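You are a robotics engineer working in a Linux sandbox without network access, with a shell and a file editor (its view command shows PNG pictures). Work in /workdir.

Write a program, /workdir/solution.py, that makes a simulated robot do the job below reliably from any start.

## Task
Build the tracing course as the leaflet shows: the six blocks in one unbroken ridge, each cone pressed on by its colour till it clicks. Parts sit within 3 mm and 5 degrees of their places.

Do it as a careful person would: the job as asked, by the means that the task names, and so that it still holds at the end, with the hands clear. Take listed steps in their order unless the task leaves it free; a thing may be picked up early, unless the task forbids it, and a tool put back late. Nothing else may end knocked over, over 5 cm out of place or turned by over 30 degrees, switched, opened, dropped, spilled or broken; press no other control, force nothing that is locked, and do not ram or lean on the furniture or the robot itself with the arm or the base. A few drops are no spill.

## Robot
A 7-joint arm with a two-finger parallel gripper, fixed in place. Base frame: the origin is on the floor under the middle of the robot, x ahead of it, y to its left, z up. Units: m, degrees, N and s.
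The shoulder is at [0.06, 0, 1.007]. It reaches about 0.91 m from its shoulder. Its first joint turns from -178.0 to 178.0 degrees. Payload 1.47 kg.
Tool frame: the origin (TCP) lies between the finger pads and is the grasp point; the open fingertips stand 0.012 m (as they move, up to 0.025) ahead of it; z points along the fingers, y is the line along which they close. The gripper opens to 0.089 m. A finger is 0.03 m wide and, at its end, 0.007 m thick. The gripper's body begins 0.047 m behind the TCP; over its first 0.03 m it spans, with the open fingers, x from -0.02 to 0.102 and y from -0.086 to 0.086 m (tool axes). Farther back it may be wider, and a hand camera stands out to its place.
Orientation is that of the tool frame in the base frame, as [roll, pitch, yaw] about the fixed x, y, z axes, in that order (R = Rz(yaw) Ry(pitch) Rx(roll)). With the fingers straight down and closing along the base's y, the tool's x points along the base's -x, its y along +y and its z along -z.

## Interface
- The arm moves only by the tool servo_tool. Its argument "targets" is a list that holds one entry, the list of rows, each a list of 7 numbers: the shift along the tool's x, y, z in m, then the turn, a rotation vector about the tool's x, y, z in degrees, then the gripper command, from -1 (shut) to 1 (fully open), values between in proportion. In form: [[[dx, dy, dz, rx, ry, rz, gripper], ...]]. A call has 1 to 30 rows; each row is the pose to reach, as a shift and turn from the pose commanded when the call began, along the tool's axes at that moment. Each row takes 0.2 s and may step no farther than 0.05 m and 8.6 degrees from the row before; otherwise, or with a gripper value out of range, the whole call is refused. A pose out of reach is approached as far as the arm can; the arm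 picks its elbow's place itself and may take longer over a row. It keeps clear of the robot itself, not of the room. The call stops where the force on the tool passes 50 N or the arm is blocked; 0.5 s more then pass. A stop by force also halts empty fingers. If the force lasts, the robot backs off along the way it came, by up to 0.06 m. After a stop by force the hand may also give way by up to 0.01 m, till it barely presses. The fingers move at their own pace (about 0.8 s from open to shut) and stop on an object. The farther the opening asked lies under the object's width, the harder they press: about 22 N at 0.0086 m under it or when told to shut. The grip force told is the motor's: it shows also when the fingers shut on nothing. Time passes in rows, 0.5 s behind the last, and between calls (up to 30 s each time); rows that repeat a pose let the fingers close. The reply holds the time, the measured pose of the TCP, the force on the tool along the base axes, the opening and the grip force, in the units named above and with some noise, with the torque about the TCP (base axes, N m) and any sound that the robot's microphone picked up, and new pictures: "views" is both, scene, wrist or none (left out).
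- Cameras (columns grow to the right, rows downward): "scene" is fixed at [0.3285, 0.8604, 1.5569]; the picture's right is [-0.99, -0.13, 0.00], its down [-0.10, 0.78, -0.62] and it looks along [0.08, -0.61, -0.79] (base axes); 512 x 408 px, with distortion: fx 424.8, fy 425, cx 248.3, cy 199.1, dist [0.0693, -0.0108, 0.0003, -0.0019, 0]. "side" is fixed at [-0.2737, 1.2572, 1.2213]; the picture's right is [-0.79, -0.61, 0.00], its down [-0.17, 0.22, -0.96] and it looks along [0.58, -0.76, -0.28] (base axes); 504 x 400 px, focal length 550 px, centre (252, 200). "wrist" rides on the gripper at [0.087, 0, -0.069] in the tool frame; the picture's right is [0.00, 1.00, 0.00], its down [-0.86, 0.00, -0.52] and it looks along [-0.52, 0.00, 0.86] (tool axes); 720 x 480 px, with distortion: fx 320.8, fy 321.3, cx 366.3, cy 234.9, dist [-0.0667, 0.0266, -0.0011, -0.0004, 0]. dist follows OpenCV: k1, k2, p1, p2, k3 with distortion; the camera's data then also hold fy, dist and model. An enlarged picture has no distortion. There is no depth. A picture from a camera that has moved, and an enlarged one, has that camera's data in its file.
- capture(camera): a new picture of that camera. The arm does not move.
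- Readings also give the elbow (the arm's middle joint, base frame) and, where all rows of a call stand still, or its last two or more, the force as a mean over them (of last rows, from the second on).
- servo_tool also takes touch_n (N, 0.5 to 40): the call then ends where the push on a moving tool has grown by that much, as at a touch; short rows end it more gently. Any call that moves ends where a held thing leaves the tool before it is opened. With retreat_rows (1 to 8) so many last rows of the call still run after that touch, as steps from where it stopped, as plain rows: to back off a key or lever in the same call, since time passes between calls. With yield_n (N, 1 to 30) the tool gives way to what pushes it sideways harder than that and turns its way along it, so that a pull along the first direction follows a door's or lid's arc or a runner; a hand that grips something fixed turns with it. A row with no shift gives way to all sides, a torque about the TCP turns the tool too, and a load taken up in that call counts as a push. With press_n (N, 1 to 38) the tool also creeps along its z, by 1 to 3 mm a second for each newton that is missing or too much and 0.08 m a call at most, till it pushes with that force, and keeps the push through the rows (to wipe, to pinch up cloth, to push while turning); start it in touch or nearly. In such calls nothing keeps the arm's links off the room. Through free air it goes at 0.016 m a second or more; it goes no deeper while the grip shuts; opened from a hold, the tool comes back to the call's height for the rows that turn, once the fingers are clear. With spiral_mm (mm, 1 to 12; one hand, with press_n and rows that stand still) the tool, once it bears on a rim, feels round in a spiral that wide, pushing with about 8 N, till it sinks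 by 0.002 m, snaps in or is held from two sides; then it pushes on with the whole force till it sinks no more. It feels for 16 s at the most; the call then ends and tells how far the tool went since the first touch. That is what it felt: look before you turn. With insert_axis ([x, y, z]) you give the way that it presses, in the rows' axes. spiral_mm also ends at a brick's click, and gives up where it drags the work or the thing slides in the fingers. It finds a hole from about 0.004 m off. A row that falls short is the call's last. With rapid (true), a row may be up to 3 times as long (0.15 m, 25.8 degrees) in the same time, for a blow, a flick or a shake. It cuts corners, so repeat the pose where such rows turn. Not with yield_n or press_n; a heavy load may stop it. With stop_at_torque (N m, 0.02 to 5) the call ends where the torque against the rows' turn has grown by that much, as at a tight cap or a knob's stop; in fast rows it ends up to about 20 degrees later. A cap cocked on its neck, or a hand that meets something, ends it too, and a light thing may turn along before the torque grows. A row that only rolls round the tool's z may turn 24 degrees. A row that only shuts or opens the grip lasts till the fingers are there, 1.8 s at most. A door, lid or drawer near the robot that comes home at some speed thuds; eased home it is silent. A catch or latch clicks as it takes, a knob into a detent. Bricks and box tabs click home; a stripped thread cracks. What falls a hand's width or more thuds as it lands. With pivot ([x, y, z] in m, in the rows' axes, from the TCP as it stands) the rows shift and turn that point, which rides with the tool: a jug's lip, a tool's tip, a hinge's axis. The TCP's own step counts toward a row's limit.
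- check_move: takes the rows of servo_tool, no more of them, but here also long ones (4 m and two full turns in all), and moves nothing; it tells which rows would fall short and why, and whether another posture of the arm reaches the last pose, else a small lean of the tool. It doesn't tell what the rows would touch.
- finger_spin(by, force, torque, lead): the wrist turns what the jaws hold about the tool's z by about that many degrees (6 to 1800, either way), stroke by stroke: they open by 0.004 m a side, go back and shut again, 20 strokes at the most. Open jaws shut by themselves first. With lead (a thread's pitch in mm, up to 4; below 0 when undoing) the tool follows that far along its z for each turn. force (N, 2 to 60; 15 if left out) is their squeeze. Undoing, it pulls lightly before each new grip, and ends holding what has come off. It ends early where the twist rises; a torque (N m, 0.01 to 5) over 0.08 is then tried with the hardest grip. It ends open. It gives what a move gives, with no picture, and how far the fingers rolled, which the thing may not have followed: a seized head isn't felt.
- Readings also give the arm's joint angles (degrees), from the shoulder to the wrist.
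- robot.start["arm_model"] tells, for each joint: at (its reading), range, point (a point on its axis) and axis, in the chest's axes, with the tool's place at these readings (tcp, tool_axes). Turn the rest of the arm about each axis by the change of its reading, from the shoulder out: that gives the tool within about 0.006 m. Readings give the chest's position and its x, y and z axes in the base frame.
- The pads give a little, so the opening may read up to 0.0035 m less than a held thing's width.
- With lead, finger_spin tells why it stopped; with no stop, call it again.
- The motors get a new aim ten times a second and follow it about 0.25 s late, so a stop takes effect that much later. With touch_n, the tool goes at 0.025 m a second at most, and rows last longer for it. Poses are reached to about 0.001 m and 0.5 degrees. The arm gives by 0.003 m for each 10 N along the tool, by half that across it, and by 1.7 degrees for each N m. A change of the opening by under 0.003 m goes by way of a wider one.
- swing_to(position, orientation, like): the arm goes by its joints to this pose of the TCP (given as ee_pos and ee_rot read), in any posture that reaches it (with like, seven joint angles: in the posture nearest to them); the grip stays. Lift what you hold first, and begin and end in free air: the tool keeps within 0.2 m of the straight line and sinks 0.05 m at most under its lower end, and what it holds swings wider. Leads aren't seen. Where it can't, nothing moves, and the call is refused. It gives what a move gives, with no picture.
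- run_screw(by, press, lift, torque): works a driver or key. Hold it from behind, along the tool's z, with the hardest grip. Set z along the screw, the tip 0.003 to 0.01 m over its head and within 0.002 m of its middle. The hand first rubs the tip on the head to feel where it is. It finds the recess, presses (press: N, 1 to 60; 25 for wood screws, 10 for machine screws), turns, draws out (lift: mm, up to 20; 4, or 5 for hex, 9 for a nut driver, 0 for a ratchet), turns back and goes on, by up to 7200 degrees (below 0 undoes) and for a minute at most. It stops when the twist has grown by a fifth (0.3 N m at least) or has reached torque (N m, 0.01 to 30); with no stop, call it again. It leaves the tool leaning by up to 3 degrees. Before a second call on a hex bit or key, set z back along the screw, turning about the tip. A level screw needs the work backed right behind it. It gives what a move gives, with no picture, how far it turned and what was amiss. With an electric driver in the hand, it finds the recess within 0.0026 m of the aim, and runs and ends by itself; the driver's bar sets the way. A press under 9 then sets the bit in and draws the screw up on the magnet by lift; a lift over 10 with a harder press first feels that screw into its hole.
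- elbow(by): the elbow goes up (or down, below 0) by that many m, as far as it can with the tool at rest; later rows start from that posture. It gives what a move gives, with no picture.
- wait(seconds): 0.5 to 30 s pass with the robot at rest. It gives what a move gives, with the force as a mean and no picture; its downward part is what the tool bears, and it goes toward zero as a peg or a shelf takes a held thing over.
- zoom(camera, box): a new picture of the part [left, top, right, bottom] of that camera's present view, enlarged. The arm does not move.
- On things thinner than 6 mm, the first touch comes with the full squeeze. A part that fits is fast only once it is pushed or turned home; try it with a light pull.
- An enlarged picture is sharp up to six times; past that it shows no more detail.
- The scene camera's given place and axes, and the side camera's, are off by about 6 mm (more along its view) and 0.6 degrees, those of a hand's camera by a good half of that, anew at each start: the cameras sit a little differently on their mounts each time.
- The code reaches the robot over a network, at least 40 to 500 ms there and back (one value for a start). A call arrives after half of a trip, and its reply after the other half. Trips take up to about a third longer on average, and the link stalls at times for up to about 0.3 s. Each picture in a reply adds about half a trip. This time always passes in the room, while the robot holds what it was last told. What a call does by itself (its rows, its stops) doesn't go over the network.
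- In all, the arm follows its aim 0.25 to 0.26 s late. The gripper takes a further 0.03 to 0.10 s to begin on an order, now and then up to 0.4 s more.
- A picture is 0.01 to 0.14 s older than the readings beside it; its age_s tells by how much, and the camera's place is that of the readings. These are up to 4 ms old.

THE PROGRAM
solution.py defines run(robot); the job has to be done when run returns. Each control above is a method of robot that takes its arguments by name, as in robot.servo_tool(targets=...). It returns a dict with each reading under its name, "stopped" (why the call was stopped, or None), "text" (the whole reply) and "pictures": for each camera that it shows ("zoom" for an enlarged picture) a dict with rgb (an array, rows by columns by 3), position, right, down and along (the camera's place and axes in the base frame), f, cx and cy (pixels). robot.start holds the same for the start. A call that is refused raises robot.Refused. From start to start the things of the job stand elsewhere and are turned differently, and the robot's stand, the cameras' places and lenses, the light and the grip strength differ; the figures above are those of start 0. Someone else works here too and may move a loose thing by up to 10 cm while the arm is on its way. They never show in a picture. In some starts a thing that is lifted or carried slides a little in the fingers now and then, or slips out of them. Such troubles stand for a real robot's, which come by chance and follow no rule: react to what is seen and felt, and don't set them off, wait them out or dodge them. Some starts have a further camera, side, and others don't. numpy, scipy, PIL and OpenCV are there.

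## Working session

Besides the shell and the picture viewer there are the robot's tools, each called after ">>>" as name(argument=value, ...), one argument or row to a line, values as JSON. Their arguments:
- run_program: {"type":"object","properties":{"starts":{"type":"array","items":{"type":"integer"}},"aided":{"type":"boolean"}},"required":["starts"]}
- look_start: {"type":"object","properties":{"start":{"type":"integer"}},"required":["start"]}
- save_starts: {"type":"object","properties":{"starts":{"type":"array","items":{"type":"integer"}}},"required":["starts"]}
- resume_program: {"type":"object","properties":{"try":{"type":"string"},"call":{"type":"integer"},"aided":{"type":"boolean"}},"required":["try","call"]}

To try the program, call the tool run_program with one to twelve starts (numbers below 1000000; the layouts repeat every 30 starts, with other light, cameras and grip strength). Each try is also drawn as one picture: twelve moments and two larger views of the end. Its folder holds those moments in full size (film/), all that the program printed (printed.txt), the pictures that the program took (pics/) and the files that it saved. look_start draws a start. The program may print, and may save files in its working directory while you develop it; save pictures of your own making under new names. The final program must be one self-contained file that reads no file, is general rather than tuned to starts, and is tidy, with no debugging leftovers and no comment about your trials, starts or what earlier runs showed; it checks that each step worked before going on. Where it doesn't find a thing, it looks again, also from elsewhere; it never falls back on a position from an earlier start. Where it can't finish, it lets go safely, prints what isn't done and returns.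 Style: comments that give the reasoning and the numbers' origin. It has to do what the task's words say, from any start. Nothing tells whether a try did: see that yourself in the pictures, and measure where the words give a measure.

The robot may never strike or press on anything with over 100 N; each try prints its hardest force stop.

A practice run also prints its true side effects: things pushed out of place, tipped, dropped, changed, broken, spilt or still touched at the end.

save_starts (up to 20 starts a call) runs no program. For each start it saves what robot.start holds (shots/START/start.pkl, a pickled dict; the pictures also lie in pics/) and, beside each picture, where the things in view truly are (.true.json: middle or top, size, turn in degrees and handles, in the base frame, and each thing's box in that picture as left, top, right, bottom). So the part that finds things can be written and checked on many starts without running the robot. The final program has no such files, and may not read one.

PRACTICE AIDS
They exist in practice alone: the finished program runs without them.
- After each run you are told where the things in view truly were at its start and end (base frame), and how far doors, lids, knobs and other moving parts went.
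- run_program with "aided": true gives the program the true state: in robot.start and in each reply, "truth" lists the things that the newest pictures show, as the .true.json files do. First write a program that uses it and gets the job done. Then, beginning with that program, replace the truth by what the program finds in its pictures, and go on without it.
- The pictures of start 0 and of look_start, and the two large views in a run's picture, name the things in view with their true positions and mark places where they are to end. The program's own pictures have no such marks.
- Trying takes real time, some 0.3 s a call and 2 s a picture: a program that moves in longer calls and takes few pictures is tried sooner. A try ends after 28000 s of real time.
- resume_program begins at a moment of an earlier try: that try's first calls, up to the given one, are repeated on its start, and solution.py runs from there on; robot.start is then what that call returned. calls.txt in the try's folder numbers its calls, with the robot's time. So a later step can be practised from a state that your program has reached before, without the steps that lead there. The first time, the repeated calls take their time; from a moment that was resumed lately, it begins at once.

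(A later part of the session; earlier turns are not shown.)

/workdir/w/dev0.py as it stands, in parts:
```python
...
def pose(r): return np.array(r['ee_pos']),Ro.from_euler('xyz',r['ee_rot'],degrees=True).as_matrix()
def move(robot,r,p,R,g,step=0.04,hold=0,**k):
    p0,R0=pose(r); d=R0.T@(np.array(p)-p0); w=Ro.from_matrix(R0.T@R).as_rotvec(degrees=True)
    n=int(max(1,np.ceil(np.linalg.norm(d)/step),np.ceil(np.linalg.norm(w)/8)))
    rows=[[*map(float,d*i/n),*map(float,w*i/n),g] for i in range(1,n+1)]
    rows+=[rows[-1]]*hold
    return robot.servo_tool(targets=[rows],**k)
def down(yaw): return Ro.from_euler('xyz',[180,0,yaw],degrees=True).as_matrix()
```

```bash
cd /workdir; cut -c1-900 runs/008_start4/printed.txt | head -42; python3 -c "
import cv2,numpy as np,pickle
D=pickle.load(open('runs/008_start4/D.pkl','rb'))
ims=[cv2.resize(list(r['pictures'].values())[0]['rgb'][:,:,::-1],(540,360),interpolation=cv2.INTER_AREA) for r in D]
while len(ims)%3: ims.append(ims[0]*0)
cv2.imwrite('w/m.png',np.vstack([np.hstack(ims[i:i+3]) for i in range(0,len(ims),3)]))
"
```

```text
{'stopped': None, 'text': 'would fall short: row 2, 3 (row 2: joint 1, 7 at its end (1 is at the shoulder); short by 0.002 m and 51.0 degrees; no clear posture reaches the last pose from here)', 'would fall short': 'row 2, 3 (row 2: joint 1, 7 at its end (1 is at the shoulder); short by 0.002 m and 51.0 degrees; no clear posture reaches the last pose from here)', 'pictures': {}}
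{'stopped': None, 'text': 'would fall short: row 3 (row 3: joint 2, 4 at its end (1 is at the shoulder); short by 0.052 m and 0.0 degrees; no clear posture reaches the last pose from here)', 'would fall short': 'row 3 (row 3: joint 2, 4 at its end (1 is at the shoulder); short by 0.052 m and 0.0 degrees; no clear posture reaches the last pose from here)', 'pictures': {}}
{'stopped': None, 'text': 'every row is in reach', 'every row is in reach': '', 'pictures': {}}
at arch 5.5 [0.3912, -0.4543, 0.7878] [-179.9, -0.3, -172.0] F [0.0, -0.2, 1.0] None T [0.05, 0.01, 0.01] gap 0.04 0.0 stop None {}
closed 7.1 [0.391, -0.4559, 0.789] [179.8, 0.0, -172.0] F [0.2, -1.5, 2.5] [-0.27, 0.07, 1.79] T [0.0, 0.08, 0.04] gap 0.0222 25.7 stop None {}
lifted 9.3 [0.3931, -0.4552, 0.8578] [-179.8, 0.0, -172.0] F [0.7, 0.0, -0.7] [-0.16, 0.08, -0.1] T [0.03, 0.01, -0.01] gap 0.0222 25.8 stop None {}
hover 12.0 [0.4039, -0.3492, 0.8146] [179.9, 0.0, 179.8] F [-0.1, -0.2, 0.3] [0.49, -0.2, -0.56] T [0.01, 0.02, -0.04] gap 0.0222 25.9 stop None {}
insert 13.6 [0.4023, -0.3493, 0.8086] [-180.0, -0.1, 179.8] F [-1.3, -0.4, 1.3] None T [-0.01, 0.08, 0.03] gap 0.0222 25.9 stop stopped in row 4: the force on the tool changed by as much as was asked; the commanded pose now lies on the row's line, as far along as the tool got {'stopped in row 4': "the force on the tool changed by as much as was asked; the commanded pose now lies on the row's line, as far along as the tool got"}
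time_s: 13.6
ee_pos: [0.4023, -0.3493, 0.8086]
ee_rot: [-180.0, -0.1, 179.8]
contact_force: [-1.3, -0.4, 1.3]
torque: [-0.01, 0.08, 0.03]
finger_gap: 0.0222
grasp_force: 25.9
joint angles: [-49.4, 17.2, 3.9, 123.5, -1.9, 39.4, 136.0]
elbow: [0.151, -0.0996, 1.2706]
joints allow a turn about the tool's z of: [40.0, -350.0]
chest position: [-0.0001, 0.0001, 1.0071]
chest axes: [[1.0, 0.0, 0.0], [0.0, 1.0, 0.0], [0.0, 0.0, 1.0]]
stopped in row 4: the force on the tool changed by as much as was asked; the commanded pose now lies on the row's line, as far along as the tool got
open 15.1 [0.4032, -0.3486, 0.8085] [-179.7, 0.2, -180.0] F [-0.3, -0.5, 0.1] [0.0, 0.34, 0.04] T [0.01, 0.01, 0.03] gap 0.0347 0.0 stop None {}
closed 20.4 [0.4576, -0.4393, 0.7886] [-179.8, -0.1, 180.0] F [0.4, -0.5, -0.2] [0.11, 0.02, -0.02] T [0.04, 0.01, 0.01] gap 0.0188 25.9 stop None {}
hover 24.4 [0.4744, -0.3501, 0.8138] [-179.9, 0.0, -179.9] F [-0.3, -0.7, -0.2] [0.41, 0.02, -0.56] T [-0.04, 0.0, -0.02] gap 0.0188 26.0 stop None {}
press 25.7 [0.4744, -0.35, 0.8129] [-179.9, 0.0, -179.9] F [-0.1, -0.3, -0.1] [-0.59, 0.11, 0.13] T [0.0, 0.02, 0.01] gap 0.0188 26.0 stop None {}
press 26.9 [0.474, -0.3508, 0.8104] [-179.8, 0.0, -179.9] F [0.0, -0.2, 2.5] [-0.01, 0.23, 2.06] T [0.0, -0.02, 0.0] gap 0.0188 26.3 stop None {}
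press 28.1 [0.4741, -0.3509, 0.8103] [179.7, 0.0, 179.5] F [-1.6, -1.1, 5.8] [-0.98, -0.34, 4.49] T [-0.03, 0.04, -0.04] gap 0.0188 26.0 stop None {}
press 29.3 [0.4743, -0.3508, 0.8103] [179.9, 0.0, 180.0] F [-1.6, 1.4, 8.9] [-2.11, 0.86, 8.4] T [0.04, 0.08, 0.01] gap 0.0188 26.0 stop None {}
press 30.5 [0.4749, -0.3511, 0.8101] [180.0, 0.2, 180.0] F [-2.5, 1.0, 13.4] [-2.27, 1.14, 14.01] T [0.08, 0.12, 0.04] gap 0.0188 26.1 stop None {}
press 31.7 [0.4772, -0.3503, 0.8086] [-179.2, 0.4, -180.0] F [1.2, 0.4, 18.6] [-0.21, 0.48, 18.24] T [0.05, 0.06, -0.01] gap 0.0188 25.7 stop None {}
press 32.9 [0.4771, -0.3502, 0.8076] [-179.9, 0.8, -179.8] F [1.9, 0.2, 22.8] [2.28, 0.8, 23.71] T [0.1, 0.04, 0.03] gap 0.0188 25.6 stop None {}
press 34.1 [0.4709, -0.3502, 0.7948] [179.8, -0.6, 179.9] F [2.6, -1.1, 13.4] [3.59, -1.46, 15.2] T [-0.01, -0.05, 0.01] gap 0.0187 25.7 stop None {'heard': 'snap'}
press 35.3 [0.4709, -0.3501, 0.7948] [179.9, -0.4, -180.0] F [2.6, -4.4, 4.7] [2.24, -3.77, 6.25] T [-0.13, 0.04, 0.02] gap 0.0187 25.7 stop None {}
press 36.6 [0.4711, -0.3493, 0.7949] [179.8, -0.6, 179.9] F [-0.1, -4.9, -1.1] [-0.08, -5.0, -0.68] T [-0.21, -0.06, 0.01] gap 0.0187 25.8 stop None {}
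press 37.8 [0.4711, -0.3471, 0.7949] [179.8, -0.3, 179.8] F [-3.3, -2.5, -4.2] [-3.01, -2.72, -3.8] T [-0.1, 0.13, -0.02] gap 0.0187 25.7 stop None {}
press 39.0 [0.4718, -0.3478, 0.7949] [179.6, -0.5, -179.9] F [-8.1, 2.5, -1.9] [-7.37, 2.45, -2.38] T [-0.1, 0.13, -0.05] gap 0.0187 25.8 stop None {}
press 40.2 [0.4738, -0.3495, 0.7962] [179.6, 0.1, 180.0] F [-7.4, 4.4, -1.3] [-7.02, 3.59, -1.28] T [0.1, 0.22, 0.01] gap 0.0187 25.5 stop None {'heard': 'pop'}
press 41.4 [0.4747, -0.3502, 0.7958] [179.9, -0.1, -179.8] F [-9.0, 4.2, 3.1] [-9.4, 5.11, 3.05] T [0.16, 0.26, 0.01] gap 0.0187 25.2 stop None {}
press 42.6 [0.4739, -0.3499, 0.7947] [-179.8, 0.1, -179.9] F [-10.3, 6.2, 7.2] [-10.88, 5.54, 7.39] T [0.23, 0.3, 0.04] gap 0.0187 25.6 stop None {'heard': 'snap'}
press 43.8 [0.4743, -0.3502, 0.7946] [-179.9, 0.1, 179.9] F [-12.9, 7.4, 11.3] [-13.41, 7.76, 12.29] T [0.23, 0.27, -0.01] gap 0.0187 26.0 stop None {}
open 45.6 [0.48, -0.3521, 0.7918] [-179.6, 0.5, 179.9] F [0.2, 0.2, 0.2] [-0.04, -0.08, -0.06] T [0.0, 0.0, 0.01] gap 0.0348 0.1 stop None {}
at base 50.6 [0.3312, -0.3488, 0.7737] [179.9, -0.3, 179.6] F [0.1, 0.4, -0.4] [0.32, -0.11, -0.23] T [0.01, -0.03, -0.02] gap 0.0889 0.1 stop None {}
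```

View /workdir/w/m.png

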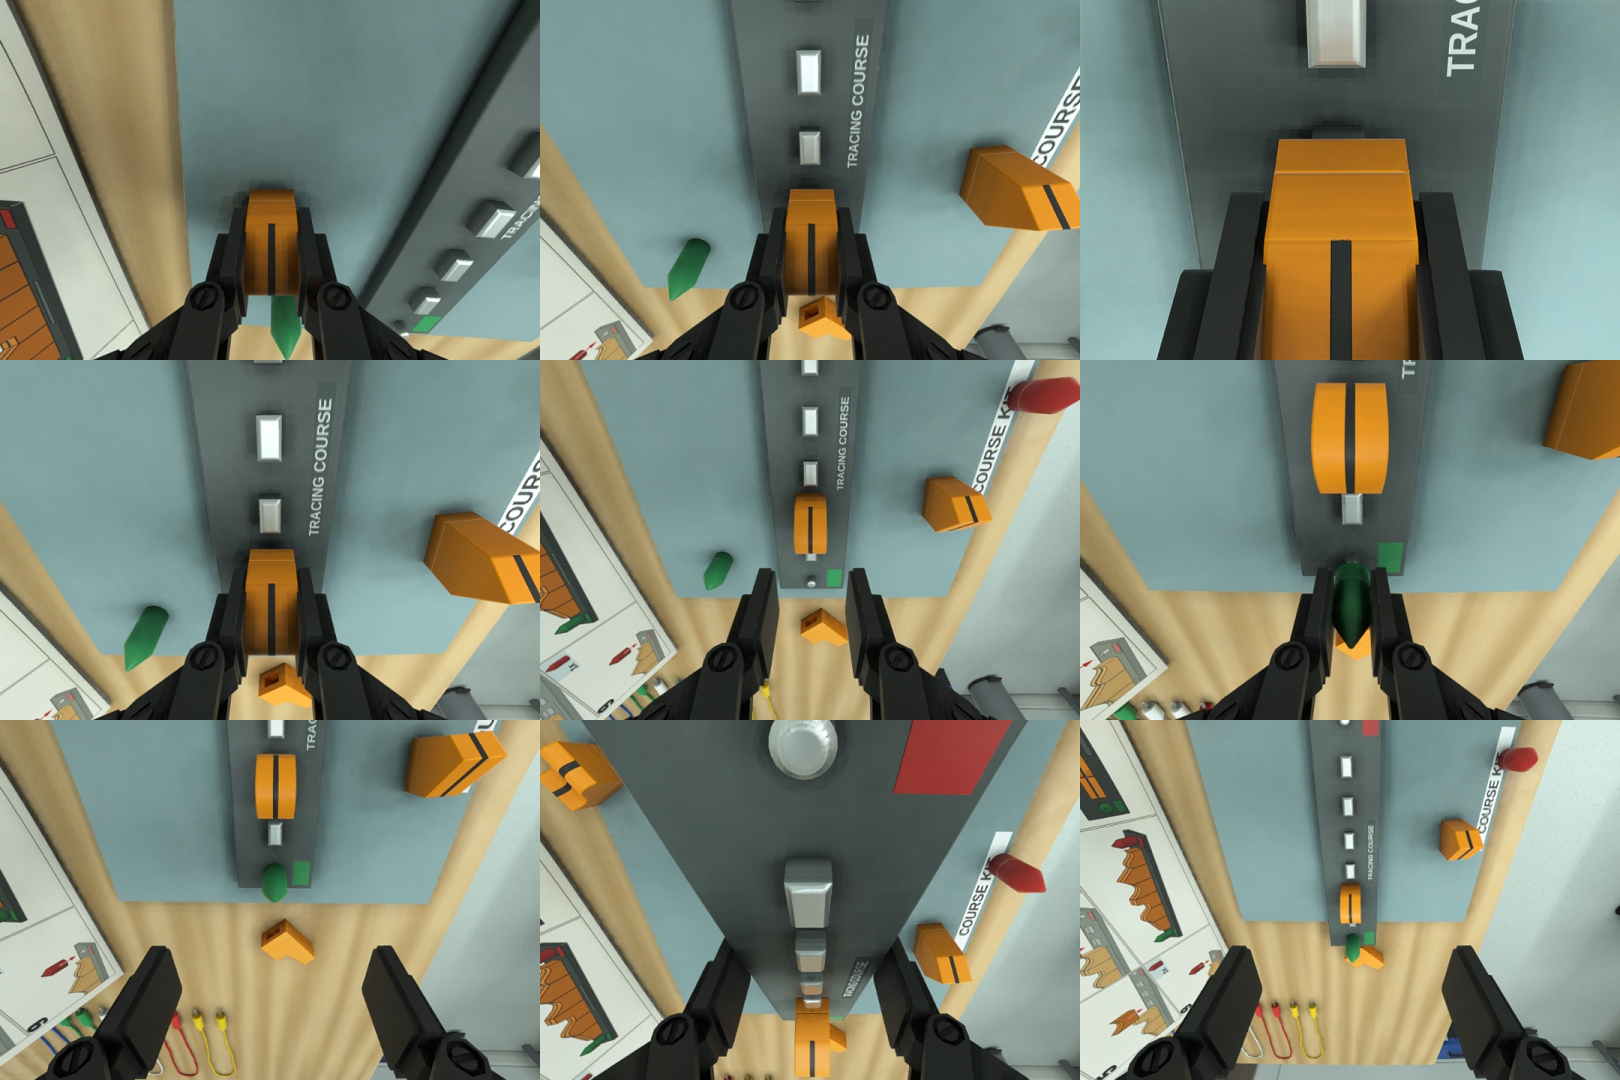

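```bash
cd /workdir; cat w/dev0.py > solution.py; cat >> solution.py <<'EOF'
def G(gap): return gap/0.089*2-1
def brief(tag,r): print(tag,r['time_s'],r['ee_pos'],r['ee_rot'],'F',r.get('mean force') or r['contact_force'],'gap',r['finger_gap'],'stop',r['stopped'],r.get('heard',''))
def run(robot):
    D=[]
    r=robot.start
    cmd=dict(r)
    def go(p,yaw,g,**k):
        nonlocal r,cmd
        r=move(robot,cmd,p,down(yaw),g,**k); cmd=dict(ee_pos=list(p),ee_rot=[180,0,yaw]); return r
    go([0.459,-0.438,0.88],180,G(0.04)); brief('a',r)
    for i in range(4): brief('wait',robot.wait(seconds=0.5))
    for i in range(5): go([0.459,-0.438,0.88],180,G(0.04)); brief('zero',r)
    for i in range(5): go([0.459,-0.438,0.88-0.002*(i+1)],180,G(0.04),hold=2); brief('2mm',r)
    for i in range(3): go([0.459,-0.438,0.87-0.02*(i+1)],180,G(0.04),hold=2); brief('20mm',r); brief('wait',robot.wait(seconds=1))
    go([0.459,-0.438,0.752+0.012+0.025],180,G(0.04),hold=1)
    go([0.459,-0.438,0.752+0.012+0.025],180,-1,hold=4); brief('closed',r)
    go([0.459,-0.438,0.86],180,-1); go([0.474,-0.35,0.86],180,-1)
    go([0.474,-0.35,0.764+0.037+0.014],180,-1,hold=2); brief('hover',r)
    r=robot.servo_tool(targets=[[[0,0,0,0,0,0,-1]]*3],press_n=3,spiral_mm=3); brief('spiral',r); print(r['text'])
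    for f in (5,8,11,14,17):
        r=robot.servo_tool(targets=[[[0,0,0,0,0,0,-1]]*8],press_n=f); brief('press %d'%f,r)
        if r.get('heard'): break
    print(r['text'])
    r=robot.servo_tool(targets=[[[0,0,0,0,0,0,G(0.035)]]*3]); brief('open',r)
    cmd=dict(r)
    go([0.474,-0.35,0.88],180,G(0.04))
    go([0.392,-0.455,0.88],188,G(0.04))
    go([0.392,-0.455,0.752+0.012+0.025],188,G(0.04),hold=1); brief('at arch',r)
    go([0.392,-0.455,0.752+0.012+0.025],188,-1,hold=4); brief('closed',r)
    go([0.392,-0.455,0.86],188,-1,hold=2); brief('lifted',r)
    go([0.35+0.0525,-0.35,0.86],180,-1)
    go([0.35+0.0525,-0.35,0.764+0.037+0.014],180,-1,hold=2); brief('hover',r)
    r=robot.servo_tool(targets=[[[0,0,0,0,0,0,-1]]*3],press_n=6,spiral_mm=3); brief('spiral',r); print(r['text'])
    r=robot.servo_tool(targets=[[[0,0,-0.004,0,0,0,-1]]*3]); brief('up',r)
    for d in ([0.0005,0],[0.0005,0],[0.0005,0],[-0.002,0],[-0.0005,0],[-0.0005,0],[0.0015,0.0005],[0,0.0005],[0,0.0005],[0,-0.002],[0,-0.0005],[0,-0.0005],[0,0.0015]):
        r=robot.servo_tool(targets=[[[*d,0,0,0,0,-1]]*4]); brief(str(d),r)
    r=robot.servo_tool(targets=[[[0,0,0,0,0,0,G(0.035)]]*3]); brief('open',r)
EOF
```

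```text
(no output)
```

>>> run_program(
  starts=[4],
  aided=true,
)

```text
start 4: the program ran to its end; ended at 100 s after 56 calls; force stops 0; side effects: none; picture: runs/009_start4/film.png
truly, at the start (base frame, m): course base middle [0.35, -0.35, 0.763], turned -180.0 degrees; ramp block middle [0.159, -0.312, 0.751], turned -93.0 degrees; arch block middle [0.392, -0.455, 0.775], turned -172.0 degrees; step block middle [0.572, -0.335, 0.751], turned 131.0 degrees; hollow block middle [0.162, -0.487, 0.77], turned 177.0 degrees; peak block middle [0.392, -0.242, 0.781], turned 6.0 degrees; wave block middle [0.254, -0.492, 0.769], turned -60.0 degrees; start cone middle [0.459, -0.438, 0.774], turned 97.0 degrees; finish cone middle [0.316, -0.2, 0.774], turned 0.0 degrees; course kit board middle [0.35, -0.35, 0.746], turned -180.0 degrees
truly, at the end (base frame, m): course base middle [0.348, -0.35, 0.763], turned -180.0 degrees; ramp block middle [0.159, -0.312, 0.751], turned -93.0 degrees; arch block middle [0.4, -0.35, 0.787], turned -180.0 degrees; step block middle [0.572, -0.335, 0.751], turned 131.0 degrees; hollow block middle [0.162, -0.487, 0.77], turned 177.0 degrees; peak block middle [0.392, -0.242, 0.781], turned 6.0 degrees; wave block middle [0.254, -0.492, 0.769], turned -61.0 degrees; start cone middle [0.471, -0.349, 0.786], turned 99.0 degrees; finish cone middle [0.316, -0.2, 0.774], turned 0.0 degrees; course kit board middle [0.35, -0.35, 0.746], turned 180.0 degrees; course leaflet middle [0.428, -0.655, 0.873], turned -175.0 degrees; yellow plug middle [0.727, -0.427, 0.746], turned -101.0 degrees; yellow plug middle [0.727, -0.462, 0.746], turned -132.0 degrees; red plug middle [0.727, -0.498,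 0.746], turned -174.0 degrees; red plug middle [0.727, -0.532, 0.746], turned -94.0 degrees; white plug middle [0.727, -0.568, 0.746], turned -154.0 degrees
.9, 0.0, -179.8] F [0.28, -0.18, -0.81] gap 0.022 stop None 
spiral 78.9 [0.3989, -0.3495, 0.7912] [179.7, 0.5, -179.2] F [0.56, -0.4, 4.75] gap 0.022 stop stopped in row 3: it sank and bears again, or is held from two sides; the commanded pose is now the measured one 
time_s: 78.9
ee_pos: [0.3989, -0.3495, 0.7912]
ee_rot: [179.7, 0.5, -179.2]
contact_force: [0.8, -0.1, -0.6]
mean force: [0.56, -0.4, 4.75]
torque: [-0.03, -0.01, -0.02]
finger_gap: 0.022
grasp_force: 25.7
joint angles: [-46.4, 18.9, 0.3, 124.7, 0.7, 36.3, 132.6]
elbow: [0.1596, -0.1022, 1.2704]
joints allow a turn about the tool's z of: [80.0, -350.0]
the tool went since the first touch: [-0.0026, 0.0002, 0.0001]
chest position: [-0.0001, 0.0001, 1.0071]
chest axes: [[1.0, 0.0, 0.0], [0.0, 1.0, 0.0], [0.0, 0.0, 1.0]]
stopped in row 3: it sank and bears again, or is held from two sides; the commanded pose is now the measured one
up 80.1 [0.3989, -0.3498, 0.7944] [179.7, 0.6, -179.2] F [2.49, 0.95, -1.14] gap 0.022 stop None 
[0.0005, 0] 81.5 [0.3987, -0.35, 0.7953] [179.7, 0.7, -179.2] F [3.68, 0.38, -0.8] gap 0.022 stop None 
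[0.0005, 0] 82.9 [0.3987, -0.35, 0.7954] [179.7, 0.7, -179.2] F [3.38, 0.58, -0.83] gap 0.022 stop None 
[0.0005, 0] 84.3 [0.3987, -0.35, 0.7953] [179.7, 0.7, -179.2] F [3.08, 1.22, 0.81] gap 0.022 stop None 
[-0.002, 0] 85.7 [0.3986, -0.3499, 0.7945] [179.7, 0.5, -179.3] F [0.83, 0.7, 0.55] gap 0.022 stop None 
[-0.0005, 0] 87.1 [0.3993, -0.3499, 0.7952] [179.6, 0.5, -179.3] F [-0.29, 1.67, -0.68] gap 0.022 stop None 
[-0.0005, 0] 88.5 [0.3993, -0.3499, 0.7952] [179.7, 0.5, -179.2] F [-0.14, 0.47, -0.36] gap 0.022 stop None 
[0.0015, 0.0005] 89.9 [0.3988, -0.3492, 0.795] [179.7, 0.5, -179.2] F [0.53, -0.17, -0.37] gap 0.022 stop None 
[0, 0.0005] 91.3 [0.3992, -0.3491, 0.795] [179.8, 0.5, -179.3] F [-0.47, -1.95, -0.12] gap 0.022 stop None 
[0, 0.0005] 92.8 [0.3994, -0.3493, 0.795] [179.8, 0.5, -179.3] F [-0.65, -2.31, -0.25] gap 0.022 stop None 
[0, -0.002] 94.2 [0.3989, -0.3497, 0.7947] [179.7, 0.5, -179.2] F [0.17, -0.33, -0.36] gap 0.022 stop None 
[0, -0.0005] 95.6 [0.3988, -0.3497, 0.7948] [179.7, 0.5, -179.2] F [0.13, 0.54, -0.44] gap 0.022 stop None 
[0, -0.0005] 97.0 [0.399, -0.3499, 0.7944] [179.5, 0.5, -179.2] F [-0.09, 2.78, 0.24] gap 0.022 stop None 
[0, 0.0015] 98.4 [0.399, -0.3497, 0.7954] [179.7, 0.5, -179.2] F [0.11, 0.92, -0.22] gap 0.022 stop None 
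open 99.8 [0.399, -0.3497, 0.7954] [179.7, 0.5, -179.2] F [-0.01, -0.01, -0.09] gap 0.0356 stop None
```

```bash
cd /workdir; cat runs/009_start4/printed.txt | grep -v -e '^chest' -e '^elbow' -e '^joint' -e '^time_s' -e '^torque' -e '^finger' -e '^grasp'
```

```text
a 2.2 [0.4601, -0.4399, 0.8815] [-180.0, 0.0, -180.0] F [0.0, 0.2, 0.5] gap 0.04 stop None 
wait 3.3 [0.4596, -0.4395, 0.8807] [-180.0, 0.1, -180.0] F [-0.2, -0.13, -0.02] gap 0.04 stop None 
wait 4.4 [0.4596, -0.4395, 0.8807] [-180.0, 0.1, -180.0] F [-0.06, -0.06, 0.04] gap 0.04 stop None 
wait 5.5 [0.4596, -0.4395, 0.8807] [-180.0, 0.1, -180.0] F [0.07, -0.15, -0.12] gap 0.04 stop None 
wait 6.6 [0.4596, -0.4395, 0.8807] [-180.0, 0.1, -180.0] F [-0.28, 0.03, -0.02] gap 0.04 stop None 
zero 7.4 [0.4596, -0.4395, 0.8807] [-180.0, 0.1, -180.0] F [0.21, 0.0, 0.09] gap 0.04 stop None 
zero 8.2 [0.4597, -0.4395, 0.8807] [-180.0, 0.1, -180.0] F [-0.16, -0.07, 0.1] gap 0.04 stop None 
zero 9.0 [0.4596, -0.4395, 0.8807] [-180.0, 0.1, -180.0] F [0.01, 0.3, 0.13] gap 0.04 stop None 
zero 9.8 [0.4596, -0.4395, 0.8807] [-180.0, 0.1, -180.0] F [-0.21, -0.28, -0.37] gap 0.04 stop None 
zero 10.6 [0.4596, -0.4395, 0.8807] [-180.0, 0.1, -180.0] F [0.32, -0.2, -0.41] gap 0.04 stop None 
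2mm 11.8 [0.4587, -0.4389, 0.8785] [-180.0, 0.1, -180.0] F [0.35, -0.02, -0.09] gap 0.04 stop None 
2mm 13.1 [0.4592, -0.4389, 0.8761] [-180.0, 0.1, -180.0] F [-0.16, -0.03, -0.28] gap 0.04 stop None 
2mm 14.2 [0.4586, -0.4382, 0.8741] [-180.0, 0.1, -180.0] F [-0.2, 0.31, 0.01] gap 0.04 stop None 
2mm 15.4 [0.458, -0.4381, 0.8717] [-180.0, 0.1, -180.0] F [-0.2, 0.03, -0.08] gap 0.04 stop None 
2mm 16.6 [0.4582, -0.4378, 0.8694] [-180.0, 0.1, -180.0] F [0.06, 0.26, -0.04] gap 0.04 stop None 
20mm 17.9 [0.4578, -0.4379, 0.8495] [-180.0, 0.1, -180.0] F [-0.23, -0.31, -0.34] gap 0.04 stop None 
wait 19.4 [0.4578, -0.4379, 0.8495] [-180.0, 0.1, -180.0] F [0.14, -0.04, -0.21] gap 0.04 stop None 
20mm 20.7 [0.4578, -0.4381, 0.8295] [-180.0, 0.1, -180.0] F [-0.13, -0.15, -0.08] gap 0.04 stop None 
wait 22.3 [0.4578, -0.4382, 0.8297] [-180.0, 0.1, -180.0] F [0.09, 0.02, -0.02] gap 0.04 stop None 
20mm 23.5 [0.4579, -0.4371, 0.8087] [-180.0, 0.1, -180.0] F [-0.05, -0.56, -0.46] gap 0.04 stop None 
wait 25.1 [0.4579, -0.4371, 0.8088] [-180.0, 0.1, -180.0] F [0.01, -0.11, -0.06] gap 0.04 stop None 
closed 28.1 [0.4584, -0.4373, 0.7877] [-180.0, 0.1, -180.0] F [-0.24, 0.02, -0.12] gap 0.0188 stop None 
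hover 32.0 [0.474, -0.349, 0.8148] [-180.0, 0.1, -180.0] F [0.16, 0.14, -0.51] gap 0.0188 stop None 
spiral 37.3 [0.4726, -0.3498, 0.7999] [179.9, 0.1, -180.0] F [-0.53, 0.09, 1.55] gap 0.0188 stop stopped in row 3: it sank and bears again, or is held from two sides; the commanded pose is now the measured one snap
ee_pos: [0.4726, -0.3498, 0.7999]
ee_rot: [179.9, 0.1, -180.0]
contact_force: [-0.8, -1.0, 0.3]
mean force: [-0.53, 0.09, 1.55]
the tool went since the first touch: [-0.0019, -0.0009, -0.0098]
heard: snap
stopped in row 3: it sank and bears again, or is held from two sides; the commanded pose is now the measured one
press 5 39.5 [0.4726, -0.3499, 0.7999] [-180.0, 0.1, -180.0] F [-1.78, 1.29, 4.69] gap 0.0188 stop None 
press 8 41.8 [0.4726, -0.3499, 0.7999] [-180.0, 0.1, -180.0] F [-2.9, 2.2, 7.57] gap 0.0188 stop None 
press 11 44.0 [0.4726, -0.3499, 0.7998] [-179.9, 0.1, -180.0] F [-4.07, 3.53, 10.8] gap 0.0188 stop None 
press 14 46.2 [0.4727, -0.35, 0.7998] [-179.9, 0.1, -180.0] F [-5.42, 4.52, 13.85] gap 0.0188 stop None 
press 17 48.4 [0.4727, -0.3501, 0.7998] [-179.9, 0.1, -180.0] F [-6.77, 5.38, 16.52] gap 0.0188 stop None 
ee_pos: [0.4727, -0.3501, 0.7998]
ee_rot: [-179.9, 0.1, -180.0]
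contact_force: [-7.0, 5.0, 16.9]
mean force: [-6.77, 5.38, 16.52]
open 50.2 [0.4727, -0.3501, 0.7998] [-180.0, 0.1, -180.0] F [-0.1, 0.12, -0.16] gap 0.0346 stop None 
at arch 54.2 [0.3915, -0.4547, 0.7789] [179.9, -0.2, -172.2] F [-0.5, 0.4, 0.6] gap 0.0397 stop None 
closed 56.2 [0.3915, -0.4546, 0.7788] [179.9, -0.2, -172.2] F [-0.06, 0.07, 0.1] gap 0.022 stop None 
lifted 57.6 [0.3921, -0.4548, 0.8496] [179.9, -0.2, -172.2] F [-0.22, 0.32, 0.16] gap 0.022 stop None 
hover 60.3 [0.4007, -0.3485, 0.8058] [179.9, 0.0, -179.8] F [0.28, -0.18, -0.81] gap 0.022 stop None 
spiral 78.9 [0.3989, -0.3495, 0.7912] [179.7, 0.5, -179.2] F [0.56, -0.4, 4.75] gap 0.022 stop stopped in row 3: it sank and bears again, or is held from two sides; the commanded pose is now the measured one 
ee_pos: [0.3989, -0.3495, 0.7912]
ee_rot: [179.7, 0.5, -179.2]
contact_force: [0.8, -0.1, -0.6]
mean force: [0.56, -0.4, 4.75]
the tool went since the first touch: [-0.0026, 0.0002, 0.0001]
stopped in row 3: it sank and bears again, or is held from two sides; the commanded pose is now the measured one
up 80.1 [0.3989, -0.3498, 0.7944] [179.7, 0.6, -179.2] F [2.49, 0.95, -1.14] gap 0.022 stop None 
[0.0005, 0] 81.5 [0.3987, -0.35, 0.7953] [179.7, 0.7, -179.2] F [3.68, 0.38, -0.8] gap 0.022 stop None 
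[0.0005, 0] 82.9 [0.3987, -0.35, 0.7954] [179.7, 0.7, -179.2] F [3.38, 0.58, -0.83] gap 0.022 stop None 
[0.0005, 0] 84.3 [0.3987, -0.35, 0.7953] [179.7, 0.7, -179.2] F [3.08, 1.22, 0.81] gap 0.022 stop None 
[-0.002, 0] 85.7 [0.3986, -0.3499, 0.7945] [179.7, 0.5, -179.3] F [0.83, 0.7, 0.55] gap 0.022 stop None 
[-0.0005, 0] 87.1 [0.3993, -0.3499, 0.7952] [179.6, 0.5, -179.3] F [-0.29, 1.67, -0.68] gap 0.022 stop None 
[-0.0005, 0] 88.5 [0.3993, -0.3499, 0.7952] [179.7, 0.5, -179.2] F [-0.14, 0.47, -0.36] gap 0.022 stop None 
[0.0015, 0.0005] 89.9 [0.3988, -0.3492, 0.795] [179.7, 0.5, -179.2] F [0.53, -0.17, -0.37] gap 0.022 stop None 
[0, 0.0005] 91.3 [0.3992, -0.3491, 0.795] [179.8, 0.5, -179.3] F [-0.47, -1.95, -0.12] gap 0.022 stop None 
[0, 0.0005] 92.8 [0.3994, -0.3493, 0.795] [179.8, 0.5, -179.3] F [-0.65, -2.31, -0.25] gap 0.022 stop None 
[0, -0.002] 94.2 [0.3989, -0.3497, 0.7947] [179.7, 0.5, -179.2] F [0.17, -0.33, -0.36] gap 0.022 stop None 
[0, -0.0005] 95.6 [0.3988, -0.3497, 0.7948] [179.7, 0.5, -179.2] F [0.13, 0.54, -0.44] gap 0.022 stop None 
[0, -0.0005] 97.0 [0.399, -0.3499, 0.7944] [179.5, 0.5, -179.2] F [-0.09, 2.78, 0.24] gap 0.022 stop None 
[0, 0.0015] 98.4 [0.399, -0.3497, 0.7954] [179.7, 0.5, -179.2] F [0.11, 0.92, -0.22] gap 0.022 stop None 
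open 99.8 [0.399, -0.3497, 0.7954] [179.7, 0.5, -179.2] F [-0.01, -0.01, -0.09] gap 0.0356 stop None 
```

View /workdir/w/m.png

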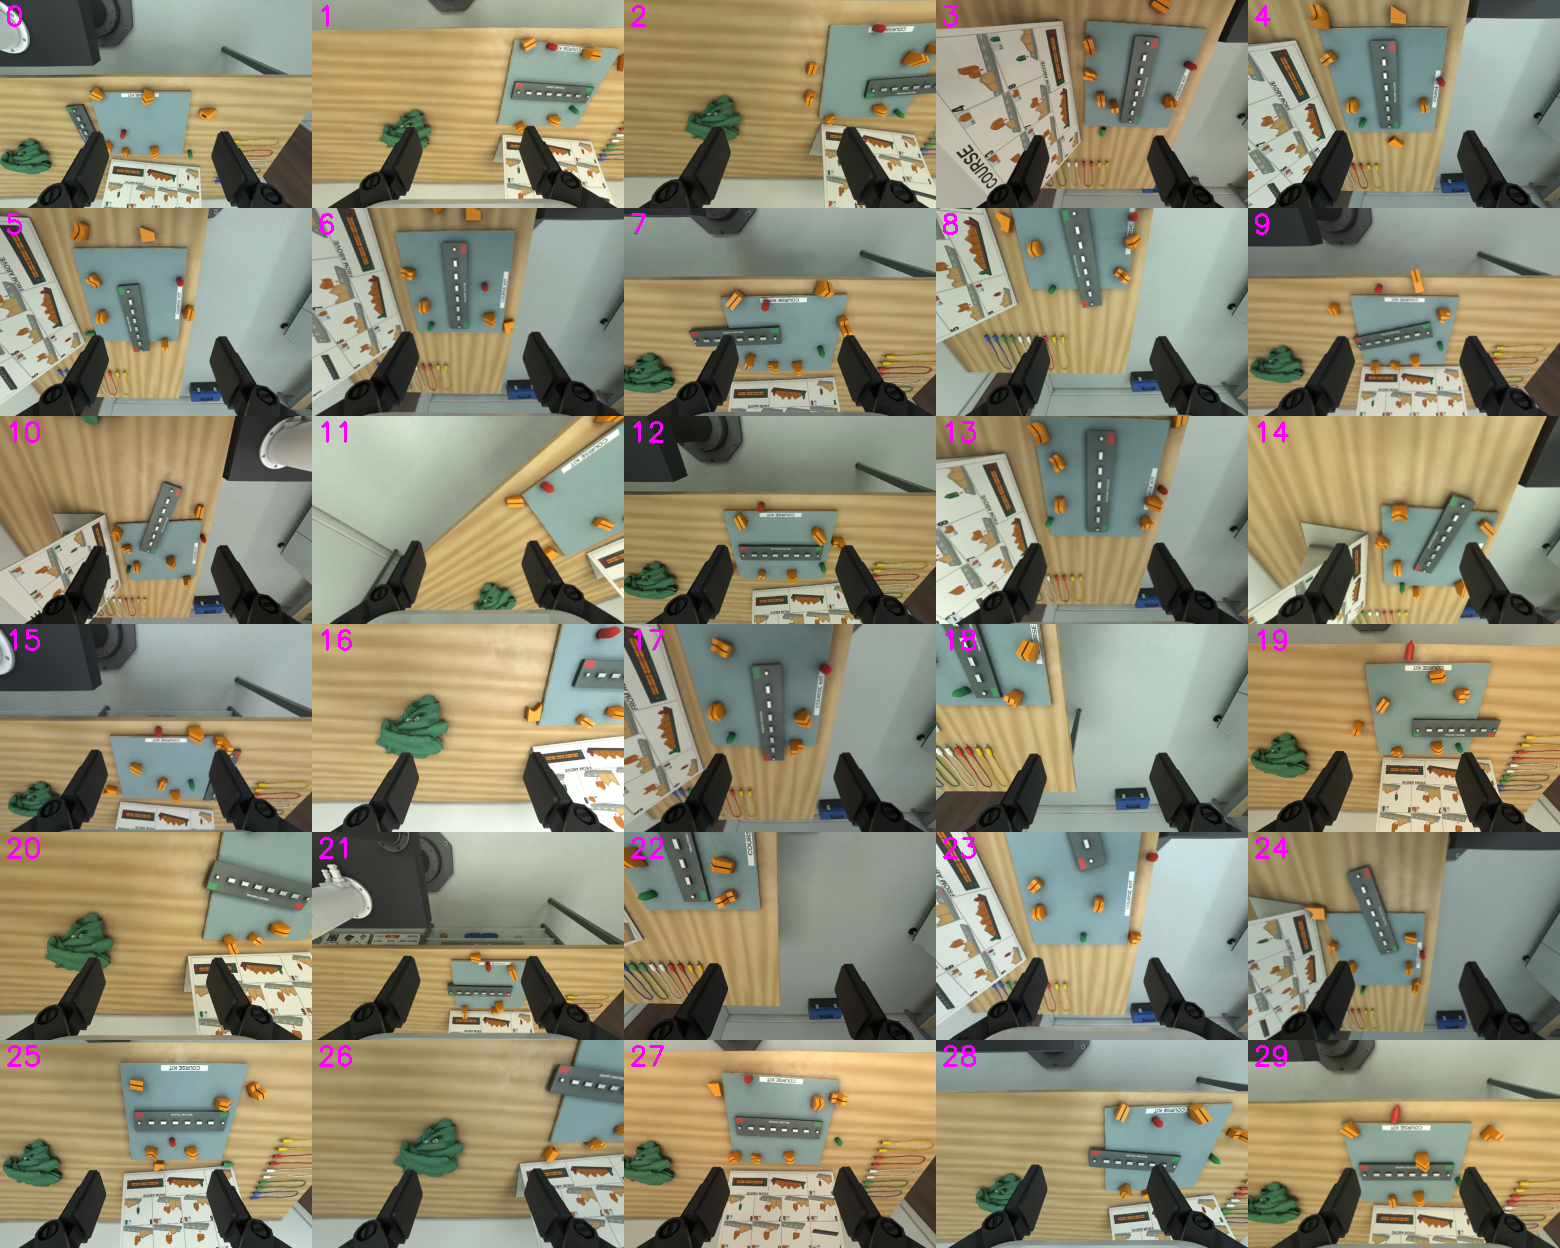

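```bash
cd /workdir; cat > w/col.py <<'EOF'
import sys; sys.path.insert(0,'w')
from dev0 import *
import json
for i in range(30):
    s=pickle.load(open(f'shots/{i}/start.pkl','rb')); p=s['pictures']['wrist']; o,R=pose(s)
    out=f"{i:2d} {np.round(R.T@(p['position']-o),3)} {np.round(R.T@p['along'],2)} {np.round(R.T@p['right'],2)}"
    for cam in ('wrist','scene'):
        p=s['pictures'][cam]; im=p['rgb'].astype(float)+4
        hsv=cv2.cvtColor(p['rgb'],cv2.COLOR_RGB2HSV)
        u=np.log(im[...,0]/im[...,1]); v=np.log(im[...,1]/im[...,2])
        wood=(u+v>0.3)&(u+v<1.2)&(u>0)&(v>0.15)&(im[...,1]>70)
        w=np.median(np.c_[u[wood],v[wood]],0)
        out+=f" | wood {w.round(2)} {np.median(im[...,1][wood]):.0f}"
        T={t['name']:t for t in json.load(open(f'shots/{i}/pics/000_{cam}.true.json'))['things']}
        if 'course kit board' in T and cam=='scene':
            l,t,r,b=T['course kit board']['box']; sl=np.s_[max(t,0):b,max(l,0):r]
            m=(u[sl]<w[0]-0.25)&(im[sl][...,1]>90)
            out+=f" board {(np.median(np.c_[u[sl][m],v[sl][m]],0)-w).round(2)}"
    print(out)
EOF
python3 w/col.py
```

```text
 0 [ 0.087 -0.001 -0.069] [-0.52 -0.    0.86] [0. 1. 0.] | wood [0.11 0.36] 168 | wood [0.15 0.37] 168 board [-0.32 -0.34]
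 1 [ 0.086  0.    -0.069] [-0.52 -0.    0.86] [0. 1. 0.] | wood [0.16 0.42] 168 | wood [0.15 0.4 ] 169
 2 [ 0.086 -0.001 -0.07 ] [-0.52 -0.    0.86] [0. 1. 0.] | wood [0.15 0.43] 142 | wood [0.17 0.42] 144
 3 [ 0.087  0.001 -0.07 ] [-0.52 -0.    0.86] [-0.  1.  0.] | wood [0.19 0.37] 126 | wood [0.15 0.34] 131 board [-0.33 -0.35]
 4 [ 0.087 -0.    -0.07 ] [-0.52  0.    0.86] [-0.  1. -0.] | wood [0.12 0.35] 145 | wood [0.15 0.37] 144 board [-0.33 -0.35]
 5 [ 0.087  0.    -0.07 ] [-0.52  0.    0.86] [ 0.  1. -0.] | wood [0.13 0.34] 149 | wood [0.16 0.36] 137 board [-0.33 -0.35]
 6 [ 0.086 -0.    -0.07 ] [-0.52  0.    0.86] [0. 1. 0.] | wood [0.14 0.35] 139 | wood [0.12 0.35] 130 board [-0.34 -0.35]
 7 [ 0.086  0.001 -0.07 ] [-0.52  0.    0.86] [0. 1. 0.] | wood [0.14 0.36] 150 | wood [0.13 0.33] 136 board [-0.34 -0.34]
 8 [ 0.087 -0.001 -0.07 ] [-0.52 -0.    0.86] [-0.  1. -0.] | wood [0.11 0.36] 157 | wood [0.15 0.4 ] 145 board [-0.33 -0.34]
 9 [ 0.087  0.    -0.07 ] [-0.52  0.    0.86] [-0.  1. -0.] | wood [0.15 0.35] 155 | wood [0.1  0.32] 139 board [-0.33 -0.34]
10 [ 0.087 -0.    -0.07 ] [-0.52 -0.    0.86] [-0.  1.  0.] | wood [0.17 0.35] 146 | wood [0.15 0.34] 137
11 [ 0.084  0.    -0.066] [-0.52  0.    0.86] [ 0.  1. -0.] | wood [0.15 0.41] 170 | wood [0.19 0.42] 166 board [-0.31 -0.34]
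12 [ 0.086  0.    -0.07 ] [-0.52  0.    0.86] [-0.  1. -0.] | wood [0.14 0.41] 144 | wood [0.18 0.42] 154 board [-0.32 -0.33]
13 [ 0.086 -0.001 -0.07 ] [-0.52  0.    0.86] [ 0.  1. -0.] | wood [0.14 0.36] 139 | wood [0.12 0.35] 153 board [-0.33 -0.34]
14 [ 0.086 -0.001 -0.07 ] [-0.52 -0.    0.86] [0. 1. 0.] | wood [0.13 0.39] 171 | wood [0.16 0.44] 127 board [-0.34 -0.35]
15 [ 0.086  0.001 -0.07 ] [-0.52  0.    0.86] [ 0.  1. -0.] | wood [0.14 0.31] 153 | wood [0.16 0.34] 154 board [-0.33 -0.34]
16 [ 0.086  0.001 -0.07 ] [-0.52  0.    0.86] [ 0.  1. -0.] | wood [0.13 0.32] 180 | wood [0.16 0.34] 149
17 [ 0.088  0.    -0.07 ] [-0.52 -0.    0.86] [-0.  1. -0.] | wood [0.16 0.36] 133 | wood [0.18 0.39] 142 board [-0.33 -0.35]
18 [ 0.088 -0.    -0.07 ] [-0.52  0.    0.86] [ 0.  1. -0.] | wood [0.12 0.36] 173 | wood [0.13 0.39] 158 board [-0.32 -0.34]
19 [ 0.086  0.001 -0.07 ] [-0.52  0.    0.86] [ 0.  1. -0.] | wood [0.21 0.45] 151 | wood [0.11 0.39] 146 board [-0.33 -0.34]
20 [ 0.087 -0.    -0.07 ] [-0.52 -0.    0.86] [-0.  1.  0.] | wood [0.16 0.43] 150 | wood [0.18 0.42] 131 board [-0.33 -0.35]
21 [ 0.086 -0.001 -0.07 ] [-0.52  0.    0.86] [-0.  1. -0.] | wood [0.16 0.42] 154 | wood [0.19 0.42] 154
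22 [ 0.086  0.001 -0.07 ] [-0.52 -0.    0.86] [-0.  1.  0.] | wood [0.17 0.37] 149 | wood [0.16 0.36] 136 board [-0.33 -0.35]
23 [ 0.086  0.001 -0.068] [-0.52  0.    0.86] [ 0.  1. -0.] | wood [0.12 0.31] 172 | wood [0.15 0.33] 147 board [-0.33 -0.34]
24 [ 0.088  0.    -0.069] [-0.52 -0.    0.86] [-0.  1.  0.] | wood [0.11 0.33] 137 | wood [0.13 0.35] 140 board [-0.34 -0.34]
25 [ 0.086  0.001 -0.07 ] [-0.52 -0.    0.86] [0. 1. 0.] | wood [0.12 0.33] 160 | wood [0.2  0.39] 151 board [-0.32 -0.34]
26 [ 0.086 -0.    -0.07 ] [-0.52 -0.    0.86] [-0.  1.  0.] | wood [0.11 0.33] 149 | wood [0.16 0.37] 128
27 [ 0.086 -0.001 -0.07 ] [-0.52 -0.    0.86] [-0.  1.  0.] | wood [0.2  0.41] 165 | wood [0.18 0.38] 142 board [-0.33 -0.35]
28 [ 0.086  0.001 -0.07 ] [-0.52 -0.    0.86] [-0.  1. -0.] | wood [0.1  0.33] 161 | wood [0.18 0.39] 152 board [-0.32 -0.34]
29 [ 0.087  0.    -0.07 ] [-0.52  0.    0.86] [0. 1. 0.] | wood [0.17 0.43] 166 | wood [0.16 0.43] 145 board [-0.33 -0.35]
```

```bash
cd /workdir; cat > w/col2.py <<'EOF'
import sys; sys.path.insert(0,'w')
from dev0 import *
H=np.zeros((700,900,3)); N=np.zeros((700,900))
for i in range(30):
    s=pickle.load(open(f'shots/{i}/start.pkl','rb'))
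    p=s['pictures']['wrist']; im=p['rgb'].astype(float)+4
    u=np.log(im[...,0]/im[...,1]); v=np.log(im[...,1]/im[...,2])
    wood=(u+v>0.3)&(u+v<1.2)&(u>0)&(v>0.15)&(im[...,1]>70)
    w=np.median(np.c_[u[wood],v[wood]],0)
    m=im.max(2)>50
    x=np.clip(((u-w[0])[m]+1.5)*300,0,899).astype(int); y=np.clip((1.5-(v-w[1])[m])*300,0,699).astype(int)
    np.add.at(H,(y,x),im[m][:,::-1]); np.add.at(N,(y,x),1)
H=cv2.GaussianBlur(H,(0,0),1.5); N=cv2.GaussianBlur(N,(0,0),1.5)
a=np.clip(np.log1p(N*3)/3,0,1)[...,None]
img=(H/np.maximum(N,1e-9)[...,None]*a+255*(1-a)).astype(np.uint8)
for k in np.arange(-1.5,1.6,0.25):
    x=int((k+1.5)*300); cv2.line(img,(x,0),(x,700),(220,180,180)); cv2.putText(img,'%.2f'%k,(x,695),0,0.4,(0,0,0))
    y=int((1.5-k)*300); cv2.line(img,(0,y),(900,y),(220,180,180)); cv2.putText(img,'%.2f'%k,(0,y),0,0.4,(0,0,0))
cr=[]
for i,(x,y) in ((4,(300,10)),(23,(200,100)),(16,(480,170)),(10,(380,190))):
    s=pickle.load(open(f'shots/{i}/start.pkl','rb')); cr.append(cv2.resize(s['pictures']['wrist']['rgb'][y:y+70,x:x+70,::-1],(350,350),interpolation=cv2.INTER_NEAREST))
cv2.imwrite('w/m.png',np.hstack([img,np.vstack([np.hstack(cr[:2]),np.hstack(cr[2:])])]))
EOF
python3 w/col2.py
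```

```text
(no output)
```

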